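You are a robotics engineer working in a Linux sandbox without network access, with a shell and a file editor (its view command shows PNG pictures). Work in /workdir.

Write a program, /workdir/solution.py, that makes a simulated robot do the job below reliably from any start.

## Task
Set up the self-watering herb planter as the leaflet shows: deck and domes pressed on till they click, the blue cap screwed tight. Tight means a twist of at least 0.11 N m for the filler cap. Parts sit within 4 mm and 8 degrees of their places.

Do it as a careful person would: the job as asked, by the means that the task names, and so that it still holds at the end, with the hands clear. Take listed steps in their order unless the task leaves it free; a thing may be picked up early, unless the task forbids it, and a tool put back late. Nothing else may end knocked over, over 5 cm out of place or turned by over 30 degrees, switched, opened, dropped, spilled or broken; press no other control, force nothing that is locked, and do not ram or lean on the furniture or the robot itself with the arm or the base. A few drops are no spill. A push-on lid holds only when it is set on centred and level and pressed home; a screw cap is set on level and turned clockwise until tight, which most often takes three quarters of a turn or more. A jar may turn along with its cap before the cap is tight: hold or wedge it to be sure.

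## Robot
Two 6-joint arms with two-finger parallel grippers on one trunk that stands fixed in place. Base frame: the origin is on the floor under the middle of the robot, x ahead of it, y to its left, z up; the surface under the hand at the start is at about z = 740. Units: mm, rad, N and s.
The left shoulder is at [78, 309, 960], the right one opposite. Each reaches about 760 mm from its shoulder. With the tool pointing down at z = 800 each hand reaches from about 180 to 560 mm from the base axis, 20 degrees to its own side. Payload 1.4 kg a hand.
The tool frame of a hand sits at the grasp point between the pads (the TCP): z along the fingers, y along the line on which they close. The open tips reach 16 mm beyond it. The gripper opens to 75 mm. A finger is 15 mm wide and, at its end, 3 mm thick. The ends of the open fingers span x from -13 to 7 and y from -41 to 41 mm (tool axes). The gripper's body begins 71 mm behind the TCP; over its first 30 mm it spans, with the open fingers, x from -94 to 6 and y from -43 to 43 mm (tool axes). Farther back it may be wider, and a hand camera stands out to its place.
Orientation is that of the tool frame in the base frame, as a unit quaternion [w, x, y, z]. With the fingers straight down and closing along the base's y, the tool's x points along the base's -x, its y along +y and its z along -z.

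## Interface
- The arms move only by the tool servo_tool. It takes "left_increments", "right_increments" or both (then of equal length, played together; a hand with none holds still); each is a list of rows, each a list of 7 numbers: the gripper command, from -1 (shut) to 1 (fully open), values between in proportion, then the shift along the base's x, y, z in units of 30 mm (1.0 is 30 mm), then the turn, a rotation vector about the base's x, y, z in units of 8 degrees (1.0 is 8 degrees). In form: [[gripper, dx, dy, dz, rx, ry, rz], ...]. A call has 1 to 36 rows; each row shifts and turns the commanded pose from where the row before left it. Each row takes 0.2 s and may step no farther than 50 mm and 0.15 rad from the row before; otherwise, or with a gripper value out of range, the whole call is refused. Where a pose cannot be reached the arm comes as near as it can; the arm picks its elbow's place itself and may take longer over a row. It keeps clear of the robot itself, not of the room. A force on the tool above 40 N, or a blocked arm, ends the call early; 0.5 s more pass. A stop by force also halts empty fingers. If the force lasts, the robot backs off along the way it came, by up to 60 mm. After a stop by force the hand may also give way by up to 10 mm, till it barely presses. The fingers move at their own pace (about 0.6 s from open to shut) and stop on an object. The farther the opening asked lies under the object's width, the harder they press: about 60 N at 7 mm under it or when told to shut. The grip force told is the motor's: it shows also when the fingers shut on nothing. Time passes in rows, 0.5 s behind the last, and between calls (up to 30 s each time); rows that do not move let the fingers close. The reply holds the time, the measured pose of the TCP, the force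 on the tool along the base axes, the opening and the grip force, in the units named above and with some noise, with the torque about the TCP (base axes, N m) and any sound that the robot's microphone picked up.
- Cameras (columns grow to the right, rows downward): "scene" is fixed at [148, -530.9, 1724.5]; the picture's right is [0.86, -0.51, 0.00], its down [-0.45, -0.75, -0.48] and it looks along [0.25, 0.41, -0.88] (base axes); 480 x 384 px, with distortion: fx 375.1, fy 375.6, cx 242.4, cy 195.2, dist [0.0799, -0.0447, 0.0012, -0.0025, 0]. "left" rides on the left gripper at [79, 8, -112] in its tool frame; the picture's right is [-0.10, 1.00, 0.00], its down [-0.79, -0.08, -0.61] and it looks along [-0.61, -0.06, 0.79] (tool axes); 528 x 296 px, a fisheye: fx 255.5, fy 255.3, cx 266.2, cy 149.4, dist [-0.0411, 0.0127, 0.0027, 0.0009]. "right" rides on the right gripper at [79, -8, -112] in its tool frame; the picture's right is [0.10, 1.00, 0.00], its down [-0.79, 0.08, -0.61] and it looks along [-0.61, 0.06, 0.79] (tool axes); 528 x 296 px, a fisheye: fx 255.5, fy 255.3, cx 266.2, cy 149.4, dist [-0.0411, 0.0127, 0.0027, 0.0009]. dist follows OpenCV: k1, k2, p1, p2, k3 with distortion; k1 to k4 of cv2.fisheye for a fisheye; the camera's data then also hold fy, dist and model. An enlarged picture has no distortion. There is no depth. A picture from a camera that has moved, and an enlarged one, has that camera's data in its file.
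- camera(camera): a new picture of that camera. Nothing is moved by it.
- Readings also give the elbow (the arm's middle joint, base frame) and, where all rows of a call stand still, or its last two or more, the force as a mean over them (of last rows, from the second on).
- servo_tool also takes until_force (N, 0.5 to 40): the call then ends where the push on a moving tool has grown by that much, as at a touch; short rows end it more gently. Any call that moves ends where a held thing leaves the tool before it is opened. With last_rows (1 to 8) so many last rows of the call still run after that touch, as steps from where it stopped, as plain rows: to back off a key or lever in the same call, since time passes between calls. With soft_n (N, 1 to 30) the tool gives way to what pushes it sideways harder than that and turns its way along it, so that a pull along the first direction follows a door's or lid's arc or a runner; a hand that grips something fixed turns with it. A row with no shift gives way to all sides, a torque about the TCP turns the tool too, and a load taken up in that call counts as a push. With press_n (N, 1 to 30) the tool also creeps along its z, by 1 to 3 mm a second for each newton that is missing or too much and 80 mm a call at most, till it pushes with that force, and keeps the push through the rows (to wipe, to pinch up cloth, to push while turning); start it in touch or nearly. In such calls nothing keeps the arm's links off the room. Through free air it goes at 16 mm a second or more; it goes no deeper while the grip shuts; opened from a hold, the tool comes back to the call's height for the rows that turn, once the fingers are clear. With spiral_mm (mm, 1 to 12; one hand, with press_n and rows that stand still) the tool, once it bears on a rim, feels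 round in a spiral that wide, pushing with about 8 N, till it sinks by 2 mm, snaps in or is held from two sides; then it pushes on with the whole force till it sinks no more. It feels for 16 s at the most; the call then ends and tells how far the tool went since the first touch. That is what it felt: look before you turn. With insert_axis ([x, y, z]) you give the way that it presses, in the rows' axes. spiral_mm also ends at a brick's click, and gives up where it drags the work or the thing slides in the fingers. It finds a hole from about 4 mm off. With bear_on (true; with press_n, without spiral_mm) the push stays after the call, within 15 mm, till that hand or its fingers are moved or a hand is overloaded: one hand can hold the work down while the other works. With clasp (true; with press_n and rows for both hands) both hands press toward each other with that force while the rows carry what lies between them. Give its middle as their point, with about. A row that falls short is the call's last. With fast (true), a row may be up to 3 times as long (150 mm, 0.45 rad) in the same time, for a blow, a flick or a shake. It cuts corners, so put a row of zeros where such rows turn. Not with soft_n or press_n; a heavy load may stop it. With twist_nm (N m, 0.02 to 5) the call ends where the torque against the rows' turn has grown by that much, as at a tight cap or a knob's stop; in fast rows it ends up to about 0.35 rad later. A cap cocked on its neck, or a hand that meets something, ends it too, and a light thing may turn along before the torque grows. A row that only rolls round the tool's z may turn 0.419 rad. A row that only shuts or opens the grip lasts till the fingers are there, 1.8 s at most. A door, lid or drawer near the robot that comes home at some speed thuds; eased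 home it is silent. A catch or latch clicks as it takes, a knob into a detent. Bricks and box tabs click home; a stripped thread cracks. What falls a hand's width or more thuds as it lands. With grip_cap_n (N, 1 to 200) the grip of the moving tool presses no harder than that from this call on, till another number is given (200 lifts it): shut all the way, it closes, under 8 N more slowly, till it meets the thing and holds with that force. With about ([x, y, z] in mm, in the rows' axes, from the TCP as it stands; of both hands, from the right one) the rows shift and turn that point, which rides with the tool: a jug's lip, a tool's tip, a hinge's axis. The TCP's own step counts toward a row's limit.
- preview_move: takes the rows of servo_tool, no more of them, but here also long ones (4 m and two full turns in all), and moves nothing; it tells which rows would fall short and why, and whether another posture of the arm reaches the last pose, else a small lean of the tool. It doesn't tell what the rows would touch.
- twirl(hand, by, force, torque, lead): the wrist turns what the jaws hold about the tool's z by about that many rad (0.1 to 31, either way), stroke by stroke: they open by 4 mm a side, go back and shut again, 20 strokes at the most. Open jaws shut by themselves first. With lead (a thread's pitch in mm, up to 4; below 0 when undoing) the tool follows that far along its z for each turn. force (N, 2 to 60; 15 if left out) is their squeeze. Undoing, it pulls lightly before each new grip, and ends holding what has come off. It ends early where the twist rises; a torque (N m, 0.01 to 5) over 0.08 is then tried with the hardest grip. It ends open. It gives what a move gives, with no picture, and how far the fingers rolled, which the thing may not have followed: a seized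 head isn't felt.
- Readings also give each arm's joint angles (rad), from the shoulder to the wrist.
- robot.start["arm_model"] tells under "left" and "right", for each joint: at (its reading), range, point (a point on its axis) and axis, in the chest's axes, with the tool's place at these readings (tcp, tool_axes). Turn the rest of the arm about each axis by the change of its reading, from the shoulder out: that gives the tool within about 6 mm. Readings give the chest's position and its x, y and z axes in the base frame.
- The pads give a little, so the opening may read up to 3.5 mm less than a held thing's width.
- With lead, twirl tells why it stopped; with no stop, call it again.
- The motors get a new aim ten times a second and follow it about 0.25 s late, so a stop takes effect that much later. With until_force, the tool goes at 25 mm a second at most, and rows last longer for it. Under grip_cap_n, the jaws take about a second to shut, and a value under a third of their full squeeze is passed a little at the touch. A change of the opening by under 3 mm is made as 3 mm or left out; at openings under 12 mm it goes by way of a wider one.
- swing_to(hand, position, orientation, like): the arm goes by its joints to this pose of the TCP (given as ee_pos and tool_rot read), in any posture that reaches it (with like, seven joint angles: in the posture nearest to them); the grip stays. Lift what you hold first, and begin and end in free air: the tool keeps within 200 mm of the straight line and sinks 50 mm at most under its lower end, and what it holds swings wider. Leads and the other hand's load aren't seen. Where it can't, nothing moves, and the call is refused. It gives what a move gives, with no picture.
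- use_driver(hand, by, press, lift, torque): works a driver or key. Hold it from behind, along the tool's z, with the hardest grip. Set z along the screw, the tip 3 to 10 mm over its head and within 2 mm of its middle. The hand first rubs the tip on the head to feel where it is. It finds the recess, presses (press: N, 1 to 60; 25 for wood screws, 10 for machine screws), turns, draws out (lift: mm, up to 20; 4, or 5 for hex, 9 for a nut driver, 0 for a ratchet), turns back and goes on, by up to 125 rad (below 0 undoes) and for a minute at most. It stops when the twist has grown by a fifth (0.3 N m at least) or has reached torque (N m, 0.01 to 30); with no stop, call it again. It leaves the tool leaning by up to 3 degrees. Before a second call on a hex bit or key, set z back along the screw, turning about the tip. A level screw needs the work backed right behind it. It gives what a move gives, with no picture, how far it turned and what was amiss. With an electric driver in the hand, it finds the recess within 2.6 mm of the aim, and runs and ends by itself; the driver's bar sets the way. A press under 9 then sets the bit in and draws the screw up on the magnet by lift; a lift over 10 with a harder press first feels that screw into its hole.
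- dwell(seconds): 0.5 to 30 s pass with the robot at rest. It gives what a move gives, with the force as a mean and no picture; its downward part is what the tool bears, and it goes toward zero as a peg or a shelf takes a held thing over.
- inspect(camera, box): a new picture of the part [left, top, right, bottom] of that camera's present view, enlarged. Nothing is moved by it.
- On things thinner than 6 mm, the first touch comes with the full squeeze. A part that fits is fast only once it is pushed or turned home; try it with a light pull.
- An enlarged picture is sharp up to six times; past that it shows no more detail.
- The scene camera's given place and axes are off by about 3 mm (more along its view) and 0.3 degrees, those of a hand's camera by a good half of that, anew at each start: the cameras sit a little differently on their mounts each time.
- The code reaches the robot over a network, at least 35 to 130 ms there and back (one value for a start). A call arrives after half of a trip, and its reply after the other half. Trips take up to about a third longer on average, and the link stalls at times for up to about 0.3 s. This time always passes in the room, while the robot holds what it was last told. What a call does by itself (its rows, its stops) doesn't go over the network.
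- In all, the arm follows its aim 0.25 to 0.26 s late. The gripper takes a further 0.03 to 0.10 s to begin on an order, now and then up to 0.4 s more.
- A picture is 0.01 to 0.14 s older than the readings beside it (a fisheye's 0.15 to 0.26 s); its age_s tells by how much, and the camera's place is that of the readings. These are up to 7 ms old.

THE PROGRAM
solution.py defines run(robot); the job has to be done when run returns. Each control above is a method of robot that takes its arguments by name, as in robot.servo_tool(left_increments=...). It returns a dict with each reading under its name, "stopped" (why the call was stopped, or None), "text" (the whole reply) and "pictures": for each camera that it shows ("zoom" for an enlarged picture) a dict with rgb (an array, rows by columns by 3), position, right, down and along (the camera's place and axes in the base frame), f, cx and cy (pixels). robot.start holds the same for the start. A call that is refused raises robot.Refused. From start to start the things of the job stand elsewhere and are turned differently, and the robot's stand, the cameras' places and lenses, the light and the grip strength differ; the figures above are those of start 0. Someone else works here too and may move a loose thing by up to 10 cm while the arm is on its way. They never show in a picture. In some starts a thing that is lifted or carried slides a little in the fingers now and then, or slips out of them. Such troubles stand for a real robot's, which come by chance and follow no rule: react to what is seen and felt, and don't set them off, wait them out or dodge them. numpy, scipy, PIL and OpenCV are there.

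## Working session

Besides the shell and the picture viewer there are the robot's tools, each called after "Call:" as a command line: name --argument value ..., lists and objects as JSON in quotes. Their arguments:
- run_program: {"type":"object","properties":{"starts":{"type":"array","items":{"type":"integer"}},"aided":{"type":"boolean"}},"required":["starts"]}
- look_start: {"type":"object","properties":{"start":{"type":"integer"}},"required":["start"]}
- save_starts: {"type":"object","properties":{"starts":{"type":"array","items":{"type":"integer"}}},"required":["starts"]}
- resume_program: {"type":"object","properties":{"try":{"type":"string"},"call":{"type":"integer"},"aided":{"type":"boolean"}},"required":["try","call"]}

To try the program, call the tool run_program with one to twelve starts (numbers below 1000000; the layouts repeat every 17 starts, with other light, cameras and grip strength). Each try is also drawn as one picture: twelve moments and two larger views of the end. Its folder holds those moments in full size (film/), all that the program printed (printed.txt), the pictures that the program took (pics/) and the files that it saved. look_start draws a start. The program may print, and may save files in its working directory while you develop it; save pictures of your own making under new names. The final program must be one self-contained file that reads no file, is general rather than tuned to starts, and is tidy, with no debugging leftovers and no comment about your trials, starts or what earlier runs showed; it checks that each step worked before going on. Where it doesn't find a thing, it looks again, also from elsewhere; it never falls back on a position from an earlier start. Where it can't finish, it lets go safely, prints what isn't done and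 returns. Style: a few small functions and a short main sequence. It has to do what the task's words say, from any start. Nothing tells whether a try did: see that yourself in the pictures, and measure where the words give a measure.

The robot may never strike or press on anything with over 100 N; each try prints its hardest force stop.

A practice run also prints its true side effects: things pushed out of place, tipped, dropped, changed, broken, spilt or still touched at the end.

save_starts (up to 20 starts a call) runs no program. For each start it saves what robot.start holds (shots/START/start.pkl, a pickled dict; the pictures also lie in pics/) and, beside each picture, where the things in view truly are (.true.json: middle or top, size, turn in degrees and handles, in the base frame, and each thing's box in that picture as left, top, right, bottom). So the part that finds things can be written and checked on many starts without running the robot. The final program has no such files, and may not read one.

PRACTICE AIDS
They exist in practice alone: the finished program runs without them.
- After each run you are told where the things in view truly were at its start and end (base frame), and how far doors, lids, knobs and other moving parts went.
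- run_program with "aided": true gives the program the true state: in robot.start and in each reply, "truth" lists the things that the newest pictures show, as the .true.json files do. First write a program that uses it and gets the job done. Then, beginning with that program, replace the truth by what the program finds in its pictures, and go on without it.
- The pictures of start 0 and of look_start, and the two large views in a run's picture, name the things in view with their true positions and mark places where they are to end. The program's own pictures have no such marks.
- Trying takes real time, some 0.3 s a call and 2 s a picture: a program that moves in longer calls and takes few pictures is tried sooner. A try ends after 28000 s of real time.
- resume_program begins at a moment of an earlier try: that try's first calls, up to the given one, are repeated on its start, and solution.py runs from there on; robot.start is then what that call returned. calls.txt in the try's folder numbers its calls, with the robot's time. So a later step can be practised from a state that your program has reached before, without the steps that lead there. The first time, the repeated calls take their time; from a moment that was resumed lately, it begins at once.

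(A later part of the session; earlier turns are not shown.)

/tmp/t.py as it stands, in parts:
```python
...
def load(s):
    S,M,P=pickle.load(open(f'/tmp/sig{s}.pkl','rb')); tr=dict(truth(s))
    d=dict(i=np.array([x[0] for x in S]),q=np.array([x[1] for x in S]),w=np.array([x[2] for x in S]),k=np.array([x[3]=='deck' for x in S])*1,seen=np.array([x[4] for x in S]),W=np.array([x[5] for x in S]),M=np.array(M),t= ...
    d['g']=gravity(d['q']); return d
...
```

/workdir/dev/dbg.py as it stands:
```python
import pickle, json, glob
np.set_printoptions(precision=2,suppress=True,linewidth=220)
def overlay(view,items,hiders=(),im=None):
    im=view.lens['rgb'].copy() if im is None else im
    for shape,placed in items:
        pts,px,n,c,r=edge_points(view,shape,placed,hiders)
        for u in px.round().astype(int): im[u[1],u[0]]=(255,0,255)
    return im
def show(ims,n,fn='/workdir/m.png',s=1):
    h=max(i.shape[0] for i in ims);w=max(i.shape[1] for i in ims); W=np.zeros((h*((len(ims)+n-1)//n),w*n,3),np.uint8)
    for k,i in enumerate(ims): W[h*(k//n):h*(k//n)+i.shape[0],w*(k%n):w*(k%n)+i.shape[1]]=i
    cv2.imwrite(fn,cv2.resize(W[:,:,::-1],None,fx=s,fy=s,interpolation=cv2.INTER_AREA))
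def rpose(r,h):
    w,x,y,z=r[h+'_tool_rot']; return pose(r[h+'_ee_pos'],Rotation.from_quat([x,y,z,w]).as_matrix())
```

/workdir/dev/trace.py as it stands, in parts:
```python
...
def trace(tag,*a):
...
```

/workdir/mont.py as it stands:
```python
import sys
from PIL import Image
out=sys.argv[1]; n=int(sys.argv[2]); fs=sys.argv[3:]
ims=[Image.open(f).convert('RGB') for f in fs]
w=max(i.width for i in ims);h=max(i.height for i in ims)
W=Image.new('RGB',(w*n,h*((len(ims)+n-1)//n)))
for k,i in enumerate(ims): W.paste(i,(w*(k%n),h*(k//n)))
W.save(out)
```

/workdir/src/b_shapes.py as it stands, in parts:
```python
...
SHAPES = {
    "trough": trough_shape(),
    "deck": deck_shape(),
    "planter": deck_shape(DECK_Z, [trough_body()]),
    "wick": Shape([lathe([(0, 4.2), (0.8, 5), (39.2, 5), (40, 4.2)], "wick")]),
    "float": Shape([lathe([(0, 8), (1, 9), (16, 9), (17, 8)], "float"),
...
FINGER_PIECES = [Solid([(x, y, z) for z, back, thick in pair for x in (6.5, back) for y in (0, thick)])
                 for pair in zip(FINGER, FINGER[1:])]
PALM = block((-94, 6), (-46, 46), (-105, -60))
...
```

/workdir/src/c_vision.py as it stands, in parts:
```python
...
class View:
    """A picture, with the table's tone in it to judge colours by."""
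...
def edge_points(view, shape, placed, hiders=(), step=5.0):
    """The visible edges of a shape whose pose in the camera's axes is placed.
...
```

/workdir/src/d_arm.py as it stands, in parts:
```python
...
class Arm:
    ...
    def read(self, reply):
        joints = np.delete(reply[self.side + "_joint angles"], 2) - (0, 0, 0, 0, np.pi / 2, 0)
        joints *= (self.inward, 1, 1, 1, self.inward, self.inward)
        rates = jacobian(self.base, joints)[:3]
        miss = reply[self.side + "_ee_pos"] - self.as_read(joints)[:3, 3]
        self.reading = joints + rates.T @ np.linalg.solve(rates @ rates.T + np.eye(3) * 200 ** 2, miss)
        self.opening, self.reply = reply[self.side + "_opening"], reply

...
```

```bash
cd /workdir; grep -v stock runs/013_start0/log.txt | cut -c1-150 | sed 's/  */ /g' | head -150
```

```text
== wick [ 660. -264. 740.] right 35 10 to [328.1 -15.5 752. ] 3.31
 ~0 wick 1.00 [ 5.5 -1. -0.4 -0. -0.1 -0. ]
 ~1 wick 0.99 [-2.8 0.2 2.8 -0.2 -1.4 -0.2]
spot wick [ 2.7 -0.8 2.4 -0.2 -1.4 -0.2]
 ~2 wick 0.77 [-1.9 -1.1 2. 0. 0.1 -0. ]
 at 0 [ 1.2 -0.3 -2.2]
 grip 8.7 32.8 [-1.6 0.4 -1.8]
 ~3 wick 0.86 [ 0.9 0.3 1. -0.5 0.1 0. ]
 ~4 deck 0.98 [ 1. 0.8 0.6 0.4 -0. -0.1]
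 held [-3.3 0.5 -2. 0.2 -0.4 0.2]
 ~5 wick 0.40 [0. 0. 0.1 0.6 0. 0. ]
 ~5 wick 0.54 [ 3.7 0.2 -2.3 0.6 7. 0. ]
 ~6 deck 0.96 [-0.8 -1.5 0.1 -0.3 0.2 0.4]
 over [ 1.2 -0.6 5. ] [ 5. -1.5 2.8] 6.8
 down [-5.8 -1.1 -0.7]
== wick [327.9 -15.9 752.5] left 28 10 to [578.3 127.6 746. ] 1.65
 ~7 deck 1.00 [-1.5 1.5 0.1 0. -0.3 -0.2]
 ~7 wick 1.00 [12.1 -9.1 -6.2 0.3 -0. -0.2]
 ~8 wick 0.63 [-5.4 0.7 4.9 -0.4 -0.1 -0.1]
spot wick [-1.4 -8.9 -0.8 -0.5 0. -0.4]
 ~9 wick 0.10 [-1.2 0.6 -1.7 -0. -0. -0. ]
 at 0 [-0.4 -1.4 -0.4]
 grip 8.7 35.4 [ 1.8 -0.4 -0.8]
 ~10 wick 0.87 [-3.1 0.4 2.1 -0.5 -0.4 0.1]
 ~11 trough 0.95 [ 2.2 -0.7 0.9 -0.1 0. -0.1]
 held [ 3.9 0.5 -4.3 0.3 0.2 -0.1]
 ~12 wick 0.59 [ 0.1 -0. 0.1 0.1 -0.1 0. ]
 ~13 trough 0.94 [-3. 1.2 0.7 0.4 -0.1 0.3]
 over [ 1.6 -1.3 22.1] [ 0.6 -4.3 21.7] 0.39
 down [-0.8 0.1 -0.8]
== wick [ 468. -260. 740.] right 35 10 to [559.3 61.1 747.6] 2.22
 ~14 wick 0.96 [ 4.7 0. -0.5 -0.7 -0.1 -0. ]
 ~15 wick 1.00 [-1.8 0.3 1.9 0.3 -1.2 -0.1]
spot wick [ 2.8 0.8 1.5 -0.1 -1.4 -0.1]
 ~16 wick 0.73 [-1.7 0.2 1. 0.2 0.3 -0. ]
 at 0 [-1. 1.5 -1.1]
 grip 8.7 36.8 [ 2.4 0.9 -1.6]
 ~17 wick 0.88 [-2. 0.1 1.3 -0.5 0.3 -0. ]
 ~18 trough 0.73 [2. 2.5 1.5 0. 0.2 0. ]
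 held [ 3.8 0.2 -4.1 0.2 1.2 -0.4]
 ~19 wick 0.69 [ 0.2 0.1 0.2 0.1 0.7 -0. ]
 ~20 trough 0.90 [-1.5 -3.3 0.2 0.4 -0.3 -0.1]
 over [ 4.1 -1. 25.3] [ 5.2 -4.6 25.2] 0.39
 ~21 wick 0.73 [-0.3 -0. 0.2 -0.1 0.5 -0. ]
 ~22 trough 0.92 [-1.6 0.7 0. 0.1 0.4 0.1]
 over [ 1.6 -0.5 28.1] [-0.1 -1. 28. ] 1.99
 down [-1.5 0.2 9.8]
 ~23 wick 0.57 [ 0.3 0.1 -0.4 0.2 0.6 -0. ]
 ~24 trough 0.75 [ 1.5 -0.4 -0. 0.1 -0.2 -0.1]
 over [-1.7 -2.2 17. ] [ 0.1 -1.5 16.8] 1.1
 down [-0. 1. 9.2]
 ~25 wick 0.49 [ 0.2 0.1 -0.3 0.2 -0.2 -0. ]
 ~25 wick 0.55 [ 7.9 0.2 -2.3 -0. 3.4 0. ]
 ~26 trough 0.69 [ 0.1 0.3 0.2 -0.1 0. 0. ]
 over [-0.6 -1.9 16.2] [ 7.1 -1.4 13.7] 3.45
 ~27 wick 0.50 [-0.3 -0. 0. -0.1 -0.1 -0. ]
 ~27 wick 0.55 [ 0.1 -0. -0. -0.1 -0.8 -0. ]
 ~28 trough 0.69 [-1. 0.7 0.3 0.2 0.2 0.1]
 over [ 6.1 -1. 13.1] [ 5.1 -1.3 12.7] 3.09
 down [ 5.9 1. -1.6]
== wick [ 304. -328. 740.] right 28 10 to [540.5 -5.8 748.1] 1.76
 ~29 wick 1.00 [ 7.9 0.5 -4.3 -0.2 -0.1 0. ]
 ~30 wick 0.96 [-4.1 0.2 4.3 0.2 -1. -0. ]
spot wick [ 3.1 -2.4 0. -0.8 -0.7 -0. ]
 ~31 wick 0.66 [ 3.4 -1.4 -1.5 -0.3 0.3 -0. ]
 at 0 [-6.1 1.5 0.8]
 ~32 wick 0.76 [-4.2 -0.9 3.1 0.1 -1.1 -0. ]
 at 1 [ 1.5 1.7 -6. ]
 ~33 wick 0.69 [-0.7 0.1 0.8 0. -0. 0. ]
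 at 2 [-0.7 2.5 -1. ]
 grip 8.7 38.4 [ 1.5 -1.4 -1.3]
 ~34 wick 0.88 [-3. 0.9 1.9 0.7 -0.1 0. ]
 ~35 trough 0.82 [ 0.6 0. 1.9 0.8 0.3 -0.2]
 held [ 3.3 0.4 -4.5 -0. 0.1 0.1]
 ~36 wick 0.87 [ 1. -0. -0.7 -0.1 -0.2 0. ]
 ~37 trough 0.79 [ 0.7 -2.1 -0.3 -0.4 -0.2 0.1]
 over [ 2.4 -1.6 23.6] [ 5.1 -2.6 23.1] 1.13
 down [ 1.3 0.2 10.6]
 ~38 wick 0.66 [ 0.5 0.1 -0.4 0.2 0. 0. ]
 ~39 trough 0.84 [ 0.5 0.6 0.1 0.1 -0.1 -0.2]
 over [ 1.9 -0.2 19.1] [ 2.5 0.4 18.5] 0.51
 down [-0.1 1.2 -1.8]
== float [ 592. -248. 740.] right 28 6 to [484.1 -64.2 747.5] 1.35
 ~40 float 1.00 [ 6.5 3.7 -5.8 -0.6 2.2 -0.3]
 ~41 float 0.95 [-2.7 0.2 2.7 -0. 0.5 0. ]
spot float [ 3.2 4.5 -3. -1.1 2.6 -0.3]
 ~42 float 0.91 [-2.2 -2.2 1.6 0.3 -0.8 0.1]
 at 0 [ 1.6 -2. -2.1]
 grip 5.0 20.0 [ 1. 0.7 -1.6]
 ~43 float 0.94 [-0.2 -0.5 3.3 -0.8 -3.9 -0. ]
 ~44 trough 0.64 [ 1.4 2.6 1.1 0.1 0.1 -0.1]
 held [-1.6 0.6 -4.1 -0.4 -5. -0.5]
 ~45 float 0.76 [ 1.4 -0. -2.3 -0.2 2.2 -0. ]
 ~46 trough 0.56 [-1.2 -2.9 0.2 0.2 -0.2 0.2]
 over [ 1.4 0.5 29. ] [ 4. -2.2 26.3] 1.73
 ~47 float 0.74 [ 0.2 -0.1 -0.4 -0.1 0.5 -0. ]
 ~48 trough 0.60 [-1.3 1.3 0.8 0. 0.3 0.1]
 over [ 0. 1.2 25.9] [-1.7 1.4 25.2] 3.23
 ~49 float 0.78 [ 0.1 0.1 -0.1 0.1 0.3 0. ]
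 ~50 trough 0.67 [ 1. -1.3 -0.4 0.4 -0.2 -0. ]
 over [ 2.3 0.2 25.8] [ 4.2 -0. 25.9] 2.96
 down [2.4 0.4 3.6]
 ~51 float 0.76 [-0. 0. -0.1 0.1 -0.1 -0. ]
 ~52 trough 0.63 [ 0.8 1.4 -0.1 -0.6 0.1 -0.3]
 over [ 2.1 -2.8 25.8] [ 1.7 -1.5 25.8] 0.47
 ~53 float 0.84 [-0.4 -0.1 0.2 -0.2 -0.1 0. ]
 ~54 trough 0.58 [-0.3 2.4 0.2 0.1 0.2 0.1]
 over [-0.8 -0. 25. ] [-3.2 1.4 25.5] 0.41
 ~55 float 0.72 [-0.6 0.1 0.5 0.3 -0.6 0. ]
 ~56 trough 0.57 [ 1. -1.4 -0.4 -0.1 -0.1 0. ]
 over [ 1.9 0.3 26.8] [ 2.9 0.3 27.6] 1.37
 down [ 0.4 1.7 -4.5]
== deck [347.8 59.9 740.8] left 0 20.8 to [371.9 98.6 740. ] 2.34
 ~57 deck 1.00 [-1.4 -1.7 -0.1 -0.1 0.2 0.1]
spot deck [-1.6 1.5 -0.1 0.2 0.1 0.1]
 ~58 deck 0.87 [ 0.4 -0.6 -0.1 0.1 -0.2 -0.1]
 at 0 [ 0.6 -0.2 -0.9]
 grip 20.7 60.1 [ 0.7 -0.1 -0.7]
 ~59 deck 0.92 [-0.2 -0.2 0.4 -0. 0.1 -0. ]
 held [ 1. -0.1 -1.1 0.1 0. 0.3]
 ~60 deck 0.90 [-0. 0.1 -0.1 -0. 0. 0. ]
 over [-2.1 -3. 3. ] [-2.1 -2.8 2.9] 0.68
 down [0.4 0.2 0.1]
== deck [371.9 98.6 740. ] left 20 20.8 to [543.4 31.3 797.3] 1.33
 ~61 deck 0.94 [-1.9 1.2 0.5 0.2 -0.1 0.3]
spot deck [ 1.9 1.2 0.5 -0.2 -0.1 0.3]
 ~62 deck 0.96 [ 1.6 -0.5 0.5 0.1 0. -0.4]
 at 0 [-1.2 -1.5 -0.4]
 grip 20.7 60.0 [ 0.8 -0.2 -0.9]
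 ~63 deck 0.75 [ 0.6 -1.8 -1.1 -1.1 0.5 0.6]
 ~63 trough 0.91 [-0.3 -1.8 1.5 0.1 -0.3 -0.1]
 held [ 3.2 -0.6 -0.3 -0.8 1.4 -0.3]
 ~64 deck 0.76 [-0.3 0.1 0. 0.3 0.1 -0.4]
 ~64 trough 0.75 [-0.7 0.3 -0.3 -0.2 -0.1 -0.1]
 over [-1.6 -4.4 25.8] [-1. -4.9 26.1] 0.89
 ~65 deck 0.75 [ 0.5 -0.6 0.3 -0.2 0.1 0.2]
 ~65 trough 0.75 [ 0. -0. -0. 0.1 -0. -0. ]
 over [-0.3 -0.8 27.7] [ 0.2 -1.2 28.1] 0.86
 down [-1.4 -1.8 5.4]
 ~66 deck 0.78 [-0.9 0.3 0.6 0.9 -0. 0.1]
 ~66 trough 0.95 [-1.8 0.7 0.6 0.1 0. 0.1]
 over [-0.5 -4.8 19.3] [ 0.4 -5. 19.3] 0.44
 ~67 deck 0.82 [-0.1 1.1 0.5 1.3 0.3 0.1]
 ~67 trough 0.87 [ 0.8 0.1 -0.9 0.1 -0.2 -0.1]
 over [-0.1 -1.4 20.2] [-0.6 -0.3 21.6] 1.88
 down [-1. -1.7 5.9]
 ~68 deck 0.85 [-0.9 0.2 0.2 0.1 -0. -0. ]
 ~68 trough 0.95 [ 1.3 -0.7 0.9 -0. 0.2 -0. ]
 over [-1.3 -3. 20.2] [-3.8 -2.1 19.6] 0.64
 down [-1.1 -2.3 1.1]
```

```bash
cd /workdir; for s in 3 11; do echo S$s; sed -n '/== deck/,$p' runs/013_start$s/log.txt | cut -c1-150 | sed 's/  */ /g'; done
```

```text
S3
== deck [360.5 47.8 740. ] left 0 20.8 to [360.5 47.8 740. ] 3.49
 ~32 deck 1.00 [ 0.2 -0.1 0.3 0.2 -0. 0.2]
spot deck [-0.1 -0.2 0.3 -0. -0.2 0.2]
 ~33 deck 0.96 [-0.9 -1. 0.3 -0.2 0.1 -0. ]
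 at 0 [-0.1 0.2 -2.2]
 grip 20.9 52.4 [-0.2 0.3 -2. ]
 ~34 deck 0.83 [-0.7 -0.3 0.1 -0.2 0.1 -0. ]
 held [ 0.2 0.7 -2.1 -0.1 0.4 0. ]
 ~35 deck 0.90 [ 0.2 0.1 -0. 0.1 0. 0. ]
 over [-0.4 -2.3 1.6] [-0.2 -2.2 1.6] 0.45
 down [ 0.3 0.3 -0.2]
== deck [360.5 47.8 740. ] left -15 8 to [520.2 20.5 796.5] 2.48
 ~36 deck 0.94 [-0.4 1.9 0.9 -0.3 -0.2 -0.1]
spot deck [ 2. 0. 0.9 -0.1 0.3 -0.1]
 ~37 deck 0.90 [-0.4 -1.5 0. -0.5 0.4 -0.1]
 at 0 [ 0.7 -2.7 3.2]
 ~38 deck 0.89 [ 0.3 -0.3 -0.2 -0.2 0.1 -0.1]
 at 1 [-0.2 -0. 0.4]
 grip 7.7 51.8 [-0.1 0.1 0.6]
 ~39 deck 0.86 [-0. 1.1 0.2 0.6 0. -0. ]
 ~39 trough 0.00 [ 0. 0. 0. -0. -0. -0.]
 base not seen
 held [ 0.2 0.9 0.1 -0.3 0.1 0. ]
 ~40 deck 0.91 [-0. -0.1 0. -0.1 0.3 -0.1]
 ~40 trough 0.00 [0. 0. 0. 0. 0. 0.]
 base not seen
 over [ 3.9 2.8 22.1] [ 3.9 2.7 22.1] 1.17
 ~41 deck 0.89 [-0. 0.1 0.1 0.2 -0.1 0. ]
 ~41 trough 0.00 [ 0. 0. 0. -0. -0. -0.]
 base not seen
 over [ 1.9 0.4 23.9] [ 1.9 0.5 24. ] 0.78
 down [2.9 1.7 4.4]
 ~42 deck 0.91 [ 0. -0. 0.1 -0. 0. -0. ]
 ~42 trough 0.00 [ 0. 0. 0. -0. -0. -0.]
 base not seen
 over [ 2.3 3.4 23.3] [ 2.3 3.4 23.4] 0.9
 ~43 deck 0.91 [ 0. 0.1 0.1 0.1 -0.1 -0. ]
 ~43 trough 0.00 [ 0. 0. -0. -0. -0. -0.]
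 base not seen
 over [ 0.5 -0. 24.7] [ 0.5 0.1 24.8] 0.29
 down [1.4 2.4 4.6]
 ~44 deck 0.91 [ 0.3 -0.1 -0.2 -0.2 -0.5 0.1]
 ~44 trough 0.00 [ 0. 0. 0. -0. -0. -0.]
 base not seen
 over [ 1.7 3.4 25.2] [ 2. 3.3 25.1] 0.89
 ~45 deck 0.92 [-0. 0.1 0.1 0.1 -0.2 0.1]
 ~45 trough 0.00 [ 0. 0. 0. -0. -0. -0.]
 base not seen
 over [ 0.7 1. 26.4] [ 0.7 1.1 26.4] 0.8
 down [1.9 1.2 5.1]
 ~46 deck 0.93 [ 0.1 -0. -0.2 -0.1 -0.2 -0.1]
 ~46 trough 0.00 [-0. -0. 0. -0. -0. 0.]
 base not seen
 over [ 2.1 0.8 27. ] [ 2.2 0.8 26.8] 0.64
 down [0.3 1.7 4.7]
S11
== deck [342.1 66.8 740.6] left 10 20.8 to [509.3 38. 795.3] 1.4
 ~55 deck 0.99 [ 0.3 -0.5 0.1 0.1 0.1 -0. ]
spot deck [-0.5 -0.2 0.1 0.1 -0.1 -0. ]
 ~56 deck 0.99 [ 0.9 -2.1 0.3 -0. -0. -0.2]
 at 0 [ 1.4 -1.4 -1.4]
 grip 20.7 56.2 [ 0.4 0.3 -1. ]
 ~57 deck 0.93 [ 0.1 -0.7 0.2 0.1 0.1 -0.2]
 ~57 trough 0.69 [ 3.1 5.7 1.7 0.1 0.2 -2.3]
 held [ 0.7 0.2 -1.5 -0.1 -0.4 -0.1]
 ~58 deck 0.92 [-0. -0.1 0.1 -0. 0. 0. ]
 ~58 trough 0.52 [-0.1 -1.8 -1.6 0. -0.2 0.5]
 over [-1.3 -1.7 26.7] [-1. 0.1 28.4] 0.78
 down [ 1.1 -1.3 4.3]
 ~59 deck 0.93 [ 0.3 1.2 3.1 3.6 -0.5 -0.3]
 ~59 trough 0.53 [ 0.7 0.2 1.1 -0. -0.4 1.2]
 over [-1.5 -1.3 24.1] [-1.3 -0.2 26. ] 3.13
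 ~60 deck 0.93 [-0. 0. -0. 0. 0. -0.]
 ~60 trough 0.71 [-0.7 0.3 -0.4 0.2 -0. 0.3]
 over [ 0.3 1.3 26.1] [ 1.1 1.3 26.4] 3.23
 down [-0.5 1.7 7.6]
 ~61 deck 0.93 [ 0. 0.1 0.2 0.5 0.1 -0.2]
 ~61 trough 0.63 [-2.5 0.6 0.8 0.2 0.1 0. ]
 over [-0. -0.1 23.3] [ 2.4 -0.3 22.6] 0.32
 down [-0.9 2.2 1.7]
```

```bash
cd /workdir; for s in 0 3 11; do ls -l --time-style=full-iso runs/013_start$s | awk '{print $7,$9}' | cut -c1-8,19- | tr '\n' ' '; echo; ls runs/013_start$s/pics | wc -l; done; ls -l --time-style=full-iso runs/013_start0/pics | awk '{print $7,$9}' | cut -c1-8,19- | sed -n '2,$p' | awk 'NR%24==1' | tr '\n' ' '; head -c 900 runs/013_start0/calls.txt; nproc; ps aux --sort=-%cpu | head -5 | cut -c1-200
```

```text
  00:00:00 calls.txt 17:13:59 film 00:00:00 film.png 17:13:24 log.txt 17:13:02 pics 17:13:24 pics.pkl 16:58:57 printed.txt 16:58:56 solution.py 17:13:24 trace.pkl 
184
  00:00:00 calls.txt 17:11:29 film 00:00:00 film.png 17:11:07 log.txt 17:10:47 pics 17:11:07 pics.pkl 16:58:52 printed.txt 16:58:51 solution.py 17:11:07 trace.pkl 
140
  00:00:00 calls.txt 17:12:33 film 00:00:00 film.png 17:12:10 log.txt 17:11:45 pics 17:12:10 pics.pkl 16:58:54 printed.txt 16:58:53 solution.py 17:12:10 trace.pkl 
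170
00:00:00 000_left.json 00:00:00 028_left.json 00:00:00 058_zoom.json 00:00:00 095_zoom.json 00:00:00 132_right.json 00:00:00 162_zoom.json 00:00:00 194_right.json 00:00:00 233_left.json 1 2.8 s servo_tool
2 5.7 s servo_tool
3 9.6 s servo_tool
4 9.7 s camera
5 12.3 s servo_tool
6 12.3 s camera
7 15.5 s servo_tool
8 15.5 s camera
9 19.5 s servo_tool
10 19.6 s camera
11 22.4 s servo_tool
12 22.4 s camera
13 25.8 s servo_tool
14 25.9 s camera
15 29.8 s servo_tool
16 29.9 s camera
17 34.0 s servo_tool
18 34.1 s camera
19 36.9 s servo_tool
20 36.9 s camera
21 39.9 s servo_tool
22 40.0 s camera
23 42.5 s servo_tool
24 46.5 s servo_tool
25 46.5 s camera
26 49.1 s servo_tool
27 49.2 s camera
28 52.4 s servo_tool
29 52.4 s camera
30 56.4 s servo_tool
31 56.5 s camera
32 59.2 s servo_tool
33 59.3 s camera
34 62.5 s servo_tool
35 62.5 s camera
36 66.5 s servo_tool
37 66.6 s camera
38 70.6 s servo_tool
39 70.6 s camera
40 73.4 s servo_tool
41 73.4 s camera
42 76.4 s servo_tool
43 76.5 s camera
44 96.9 s servo_tool
45 96.9 s camera
46 97.0 s inspect
47 99.9 s servo_tool
48 99.9 s ins2
USER       PID %CPU %MEM    VSZ   RSS TTY      STAT START   TIME COMMAND
root         1  0.2  0.3  65036 13040 ?        S<Ll 14:26   0:27 /process_api --firecracker-init --addr 0.0.0.0:2024 --max-ws-buffer-size 32768 --block-local-connections --log-vsock-port 5002 --contro
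root      2828  0.2  0.0      0     0 ?        I    16:35   0:05 [kdamond.0]
root      3250  0.0  0.0      0     0 ?        I    16:58   0:00 [kworker/1:1-virtio_vsock]
```

```bash
cd /workdir; cat >> dev/off.py <<'E'
def sights(run,s):
    P=pickle.load(open(f'/workdir/runs/{run}_start{s}/pics.pkl','rb')); out=[]; V={}
    def view(n):
        if n not in V:
            l,w,c=P[n]; V[n]=View(dict(l,rgb=cv2.imdecode(l['rgb'],1)),w,True); V[n].camera=c; V[n].n=n
        return V[n]
    class S:
        views=property(lambda self:[view(n) for n in self.ns])
        hiders=property(lambda self:[((FINGER_PIECES+[PALM] if k=='f' else SHAPES[k].covers)[i],f) for (k,i),f in self.h])
    for t in pickle.load(open(f'/workdir/runs/{run}_start{s}/trace.pkl','rb')):
        if t[0]=='sighted':
            o=S(); _,o.ns,o.kind,o.guess,o.seen,o.share,o.h,o.doubt,o.span,o.slide=t; o.n=o.ns[0]; out.append(o)
    return out
E
cat > dev/sh.py <<'E'
# usage: sh.py run start cols size n n n ...
exec(open('/workdir/dev/off.py').read())
run,s,cols,size,*ns=sys.argv[1:]; S=sights(run,s); ims=[]; size=int(size)
for n in map(int,ns):
    L=[o for o in S if o.n==n]; v=L[0].views[0]; k=size/v.size[1]; im=cv2.resize(v.lens['rgb'],None,fx=k,fy=k,interpolation=cv2.INTER_AREA if k<1 else cv2.INTER_CUBIC)
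    for o in {o.kind:o for o in L}.values():
        for u in ((edge_points(v,SHAPES[o.kind],o.seen,o.hiders,7/k)[1]+.5)*k).astype(int): im[u[1],u[0]]=(255,0,255) if o.kind!='wick' else (0,0,255)
    ims.append(im[::-1,::-1])
rows=[np.hstack(ims[i:i+int(cols)]) for i in range(0,len(ims),int(cols))]; show(rows,1)
E
python dev/sh.py 013 0 4 330 1 2 3 5 8 9 19 25
```

```text
(no output)
```

View /workdir/m.png

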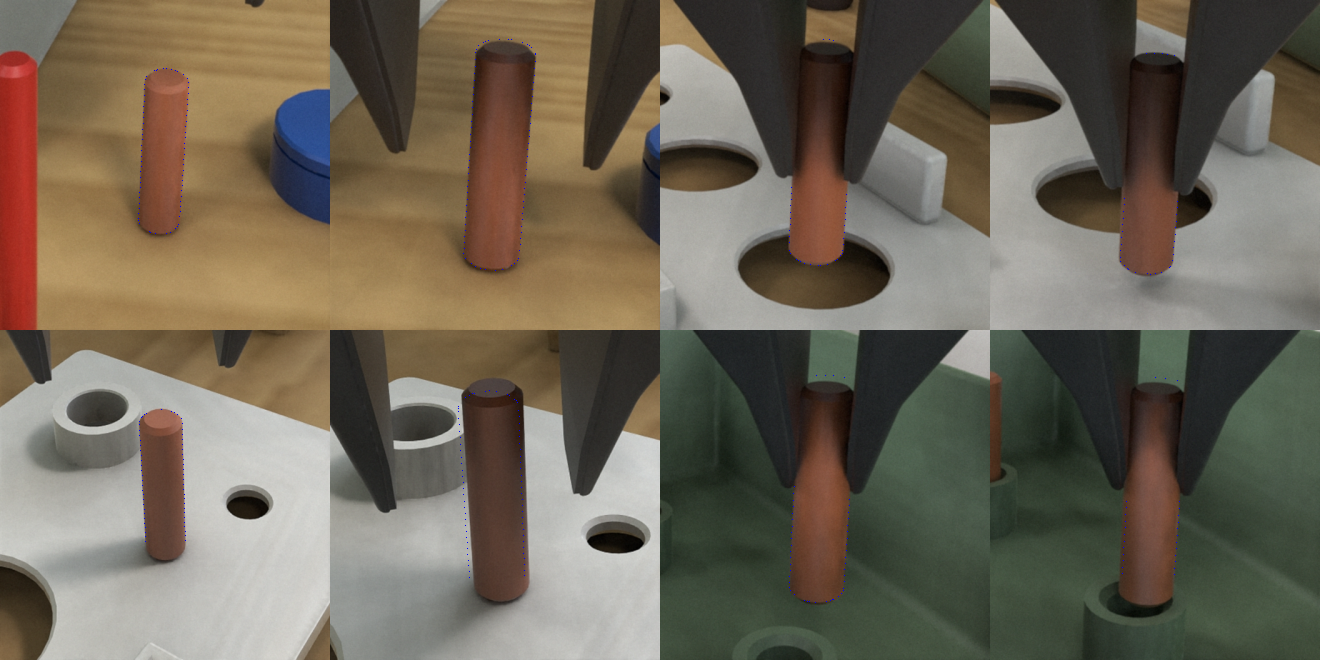

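```bash
cd /workdir; python dev/sh.py 013 0 3 296 24 46 66; cp m.png /tmp/a.png; python dev/sh.py 013 11 3 296 57 58 61; cp m.png /tmp/b.png;  python dev/sh.py 013 3 3 296 38 39 44; python mont.py m.png 1 /tmp/a.png /tmp/b.png m.png; ls runs/013_start11/film
```

```text
00_0s.png
01_20s.png
02_40s.png
03_60s.png
04_99s.png
05_122s.png
06_159s.png
07_188s.png
08_223s.png
09_266s.png
10_314s.png
11_359s.png
```

View /workdir/m.png

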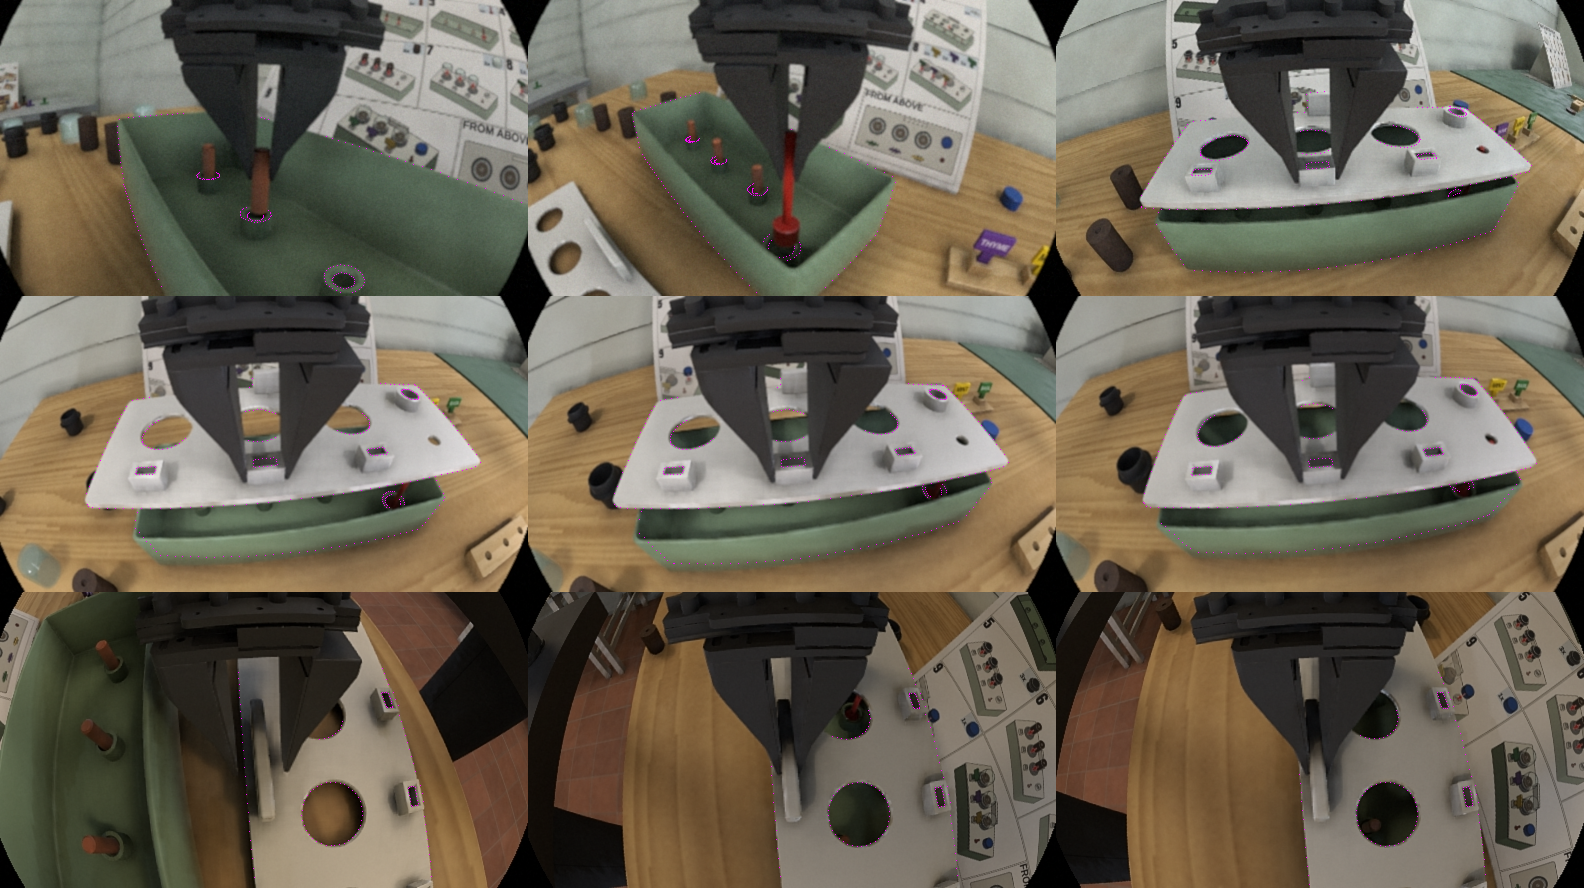

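```bash
cd /workdir; cat > /tmp/f.py <<'E'
exec(open('/workdir/dev/off.py').read())
np.set_printoptions(precision=0,formatter={'float':lambda x:'%4.0f'%x})
T=[t for t in pickle.load(open(f'/workdir/runs/{sys.argv[1]}_start{sys.argv[2]}/trace.pkl','rb')) if t[0]=='follow']
for t in T[int(sys.argv[3]):int(sys.argv[4])]:
    _,side,path,way,free,q,bias,fr=t; print(side[0],'F' if free else ' ',np.clip((path[-1]-path[max(len(path)-4,0)])*1000,-99,99),(q-path[-1])*1000,bias*1000,fr*1000 if len(path)>8 else '', 'q',q[1:4]*57)
E
python /tmp/f.py 013 0 27 82 | sed 's/  */ /g'
```

```text
r F [ 2 99 74 -99 1 2] [ -2 6 1 2 -6 -8] [ -2 -8 1 -3 -0 -3] [ 10 31 14 14 18 21] q [ 13 132 -0]
r F [ -0 81 -0 -86 1 4] [ -0 2 -3 -1 4 6] [ -1 -11 0 -3 2 0] q [ 23 131 -9]
r [ 0 0 0 22 -9 0] [ 1 -0 0 -4 4 -0] [ -1 -11 1 -3 2 0] q [ 23 131 -8]
r [ 3 -25 99 -99 2 -10] [ 0 -11 12 10 5 -6] [ -1 -11 1 -3 2 0] q [ 21 141 -23]
r F [ -2 -99 19 99 -1 -2] [ 1 -20 3 -12 6 2] [ -1 -11 1 -3 2 0] q [ 4 144 -11]
r F [ -99 17 -90 99 1 1] [ 3 4 3 2 10 8] [ -1 -5 0 1 2 0] [ 10 26 14 16 17 20] q [ 15 85 80]
l F [ -99 8 55 -99 5 8] [ 4 2 6 7 6 7] [ -0 -4 2 -1 -1 -0] [ 9 28 18 20 17 22] q [ 19 118 16]
l F [ -2 69 -12 -56 -1 -2] [ 2 1 1 -2 -3 -2] [ -1 -5 0 -4 -3 -3] [ 10 27 17 21 16 21] q [ 31 115 5]
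l [ 0 0 0 -2 8 0] [ -0 -0 0 -7 -1 0] [ -2 -6 -0 -3 -3 -2] q [ 31 115 5]
l F [ 1 -45 -18 64 0 1] [ 0 -4 7 -5 0 -1] [ -2 -6 -0 -3 -3 -2] q [ 28 115 8]
l F [ 0 99 -82 -78 0 0] [ 3 -3 -6 2 -5 -7] [ -2 -4 -2 -1 -3 -2] [ 10 27 18 22 16 20] q [ 47 73 32]
l F [ -1 51 -12 -35 -0 3] [ -2 0 -13 9 1 4] [ -3 -3 -1 -2 -1 0] q [ 55 67 30]
l [ 0 0 0 6 -24 0] [ -0 -1 0 -1 4 2] [ -3 -3 4 -5 -1 0] q [ 55 67 31]
l [ 9 26 44 -78 25 -6] [ 2 -2 8 -6 4 -4] [ -3 -3 4 -5 -1 0] q [ 57 70 26]
l F [ -4 -64 20 44 -2 -3] [ -1 11 5 -2 -2 -1] [ -3 -3 4 -5 -1 0] q [ 48 74 31]
l F [ 99 -79 36 99 14 30] [ -5 -5 7 -4 -2 3] [ -3 -7 2 -4 -1 0] [ 10 29 18 24 15 19] q [ 14 86 80]
r F [ 65 2 73 -99 -7 -8] [ 2 -1 2 6 1 -1] [ -2 -6 -1 1 2 0] [ 11 26 14 16 17 20] q [ 16 129 0]
r F [ 2 81 -24 -57 1 2] [ -3 -2 6 -2 3 2] [ -3 -6 -1 -2 2 1] q [ 28 128 -12]
r [ 0 0 0 -4 -10 0] [ -1 0 -0 -8 4 -0] [ -3 -5 -3 -1 2 1] q [ 29 128 -13]
r F [ -1 -57 -13 70 -0 -0] [ -0 -0 4 -8 1 0] [ -3 -5 -3 -1 2 1] q [ 25 127 -9]
r F [ 1 27 93 -99 1 1] [ 4 -12 12 1 1 3] [ -3 -5 -5 2 2 1] [ 10 26 16 18 17 20] q [ 56 59 29]
r F [ -4 56 -28 -30 -5 -1] [ -2 -5 -9 -1 -2 -8] [ -4 -1 -9 2 1 -0] q [ 65 50 28]
r [ 0 0 0 23 -29 0] [ -0 -0 -19 12 8 0] [ -4 1 -6 2 2 -0] q [ 65 49 30]
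r [ 0 0 0 -1 -6 0] [ -1 -1 -1 2 6 0] [ -4 1 -6 2 2 -0] q [ 65 49 30]
r [ 13 4 99 -99 33 12] [ 1 -17 -9 33 6 7] [ -4 1 -6 2 2 -0] q [ 64 55 23]
r F [ -0 8 8 -18 -2 -2] [ -3 5 -6 11 -1 -7] [ -4 1 -6 2 2 -0] q [ 64 54 24]
r [ 0 0 0 -0 -9 0] [ -1 1 -2 0 6 0] [ -4 1 -6 2 2 -0] q [ 64 54 24]
r [ 7 5 69 -91 13 5] [ 3 -9 -22 37 7 7] [ -4 1 -6 2 2 -0] q [ 64 57 21]
r F [ -1 6 12 -19 -2 -2] [ -3 3 4 -4 -0 -2] [ -4 1 -6 2 2 -0] q [ 63 57 22]
r [ 0 0 0 33 -11 0] [ -0 -0 0 -29 8 -2] [ -4 -0 -6 2 2 -0] q [ 63 57 22]
r [ 0 0 0 23 -9 0] [ -0 -1 1 -22 5 -0] [ -4 -0 -6 2 2 -0] q [ 63 57 22]
r [ 3 -52 99 -99 5 5] [ 1 9 3 -37 1 9] [ -4 -0 -6 2 2 -0] q [ 60 68 9]
r F [ 0 -99 78 23 0 0] [ -1 13 -12 9 -0 -0] [ -4 -0 -6 2 2 -0] q [ 50 77 11]
r F [ -59 -99 99 21 42 96] [ 0 -18 4 4 2 1] [ -4 -5 -2 -1 2 -0] [ 10 30 17 16 16 20] q [ -8 149 22]
r F [ -25 99 14 -99 -7 -25] [ 0 14 2 -1 0 1] [ -4 2 -3 -2 1 -1] [ 10 27 16 16 16 20] q [ 9 153 0]
r F [ -24 99 13 -99 -7 -25] [ -2 5 3 -0 3 -3] [ -4 -3 -4 -2 1 -1] q [ 9 152 0]
r F [ -26 99 15 -99 -8 -27] [ -6 -4 6 2 -4 -5] [ -4 -5 -4 -2 1 0] q [ 7 154 0]
r [ 0 0 0 -10 -6 0] [ 1 1 -1 -7 3 0] [ -1 -5 -6 -3 3 2] q [ 7 154 -1]
r F [ -1 -85 -25 99 -0 -1] [ -2 -11 -1 -2 -1 1] [ -1 -5 -6 -3 3 2] q [ 2 152 6]
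r F [ 51 99 -99 17 -44 -88] [ -3 -9 2 -1 2 3] [ -1 -1 -6 -2 3 2] [ 9 23 15 16 16 18] q [ 50 68 34]
r F [ 3 50 -10 -39 4 0] [ -0 -3 -11 8 6 0] [ -0 2 -6 -1 2 1] q [ 57 62 31]
r [ 0 0 0 22 -14 0] [ -1 -1 0 -5 5 0] [ -0 3 -3 -4 2 1] q [ 57 62 32]
r [ 2 32 30 -61 -0 0] [ 1 -19 -6 18 2 -0] [ -0 3 -3 -4 2 1] q [ 58 64 30]
r F [ -0 9 7 -13 -1 0] [ -1 3 -5 -3 -1 0] [ -0 3 -3 -4 2 1] q [ 58 62 31]
r [ 0 0 0 11 3 0] [ 2 0 3 -10 3 -0] [ -0 3 -1 -3 2 1] q [ 58 62 31]
r [ 1 22 29 -51 3 2] [ 1 4 -1 -1 2 16] [ -0 3 -1 -3 2 1] q [ 59 64 28]
r F [ -1 -65 25 40 -1 -1] [ 1 17 -3 1 1 0] [ -0 3 -1 -3 2 1] q [ 51 68 33]
r F [ -66 -5 74 -69 -3 -8] [ -4 -13 25 -13 1 -4] [ -0 -3 0 -4 2 1] [ 9 27 18 17 16 19] q [ 41 79 33]
r F [ 1 52 -16 -36 0 1] [ -1 -3 4 1 2 3] [ 1 1 -7 1 2 3] [ 9 29 15 15 16 18] q [ 54 67 34]
r [ 0 0 0 6 13 0] [ -1 -0 0 -2 1 0] [ 1 2 -8 1 1 2] q [ 54 67 34]
r F [ -0 -23 -31 54 -0 -0] [ 1 10 2 1 1 0] [ 1 2 -8 1 1 2] q [ 53 66 37]
r F [ 1 28 82 -99 1 1] [ 6 3 -6 4 1 -1] [ 1 -1 -9 0 1 2] [ 9 31 16 15 16 18] q [ 31 89 33]
r F [ -7 60 -20 -23 -9 -2] [ 3 -8 7 -9 4 -1] [ -1 -2 -7 -1 1 2] q [ 41 81 34]
r [ 0 0 0 16 -15 0] [ -0 -0 -1 -3 -2 -0] [ -2 0 -9 2 -1 2] q [ 41 81 35]
r [ 0 0 0 -6 9 0] [ -0 0 0 -6 -3 -0] [ -2 0 -9 2 -1 2] q [ 41 81 34]
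```

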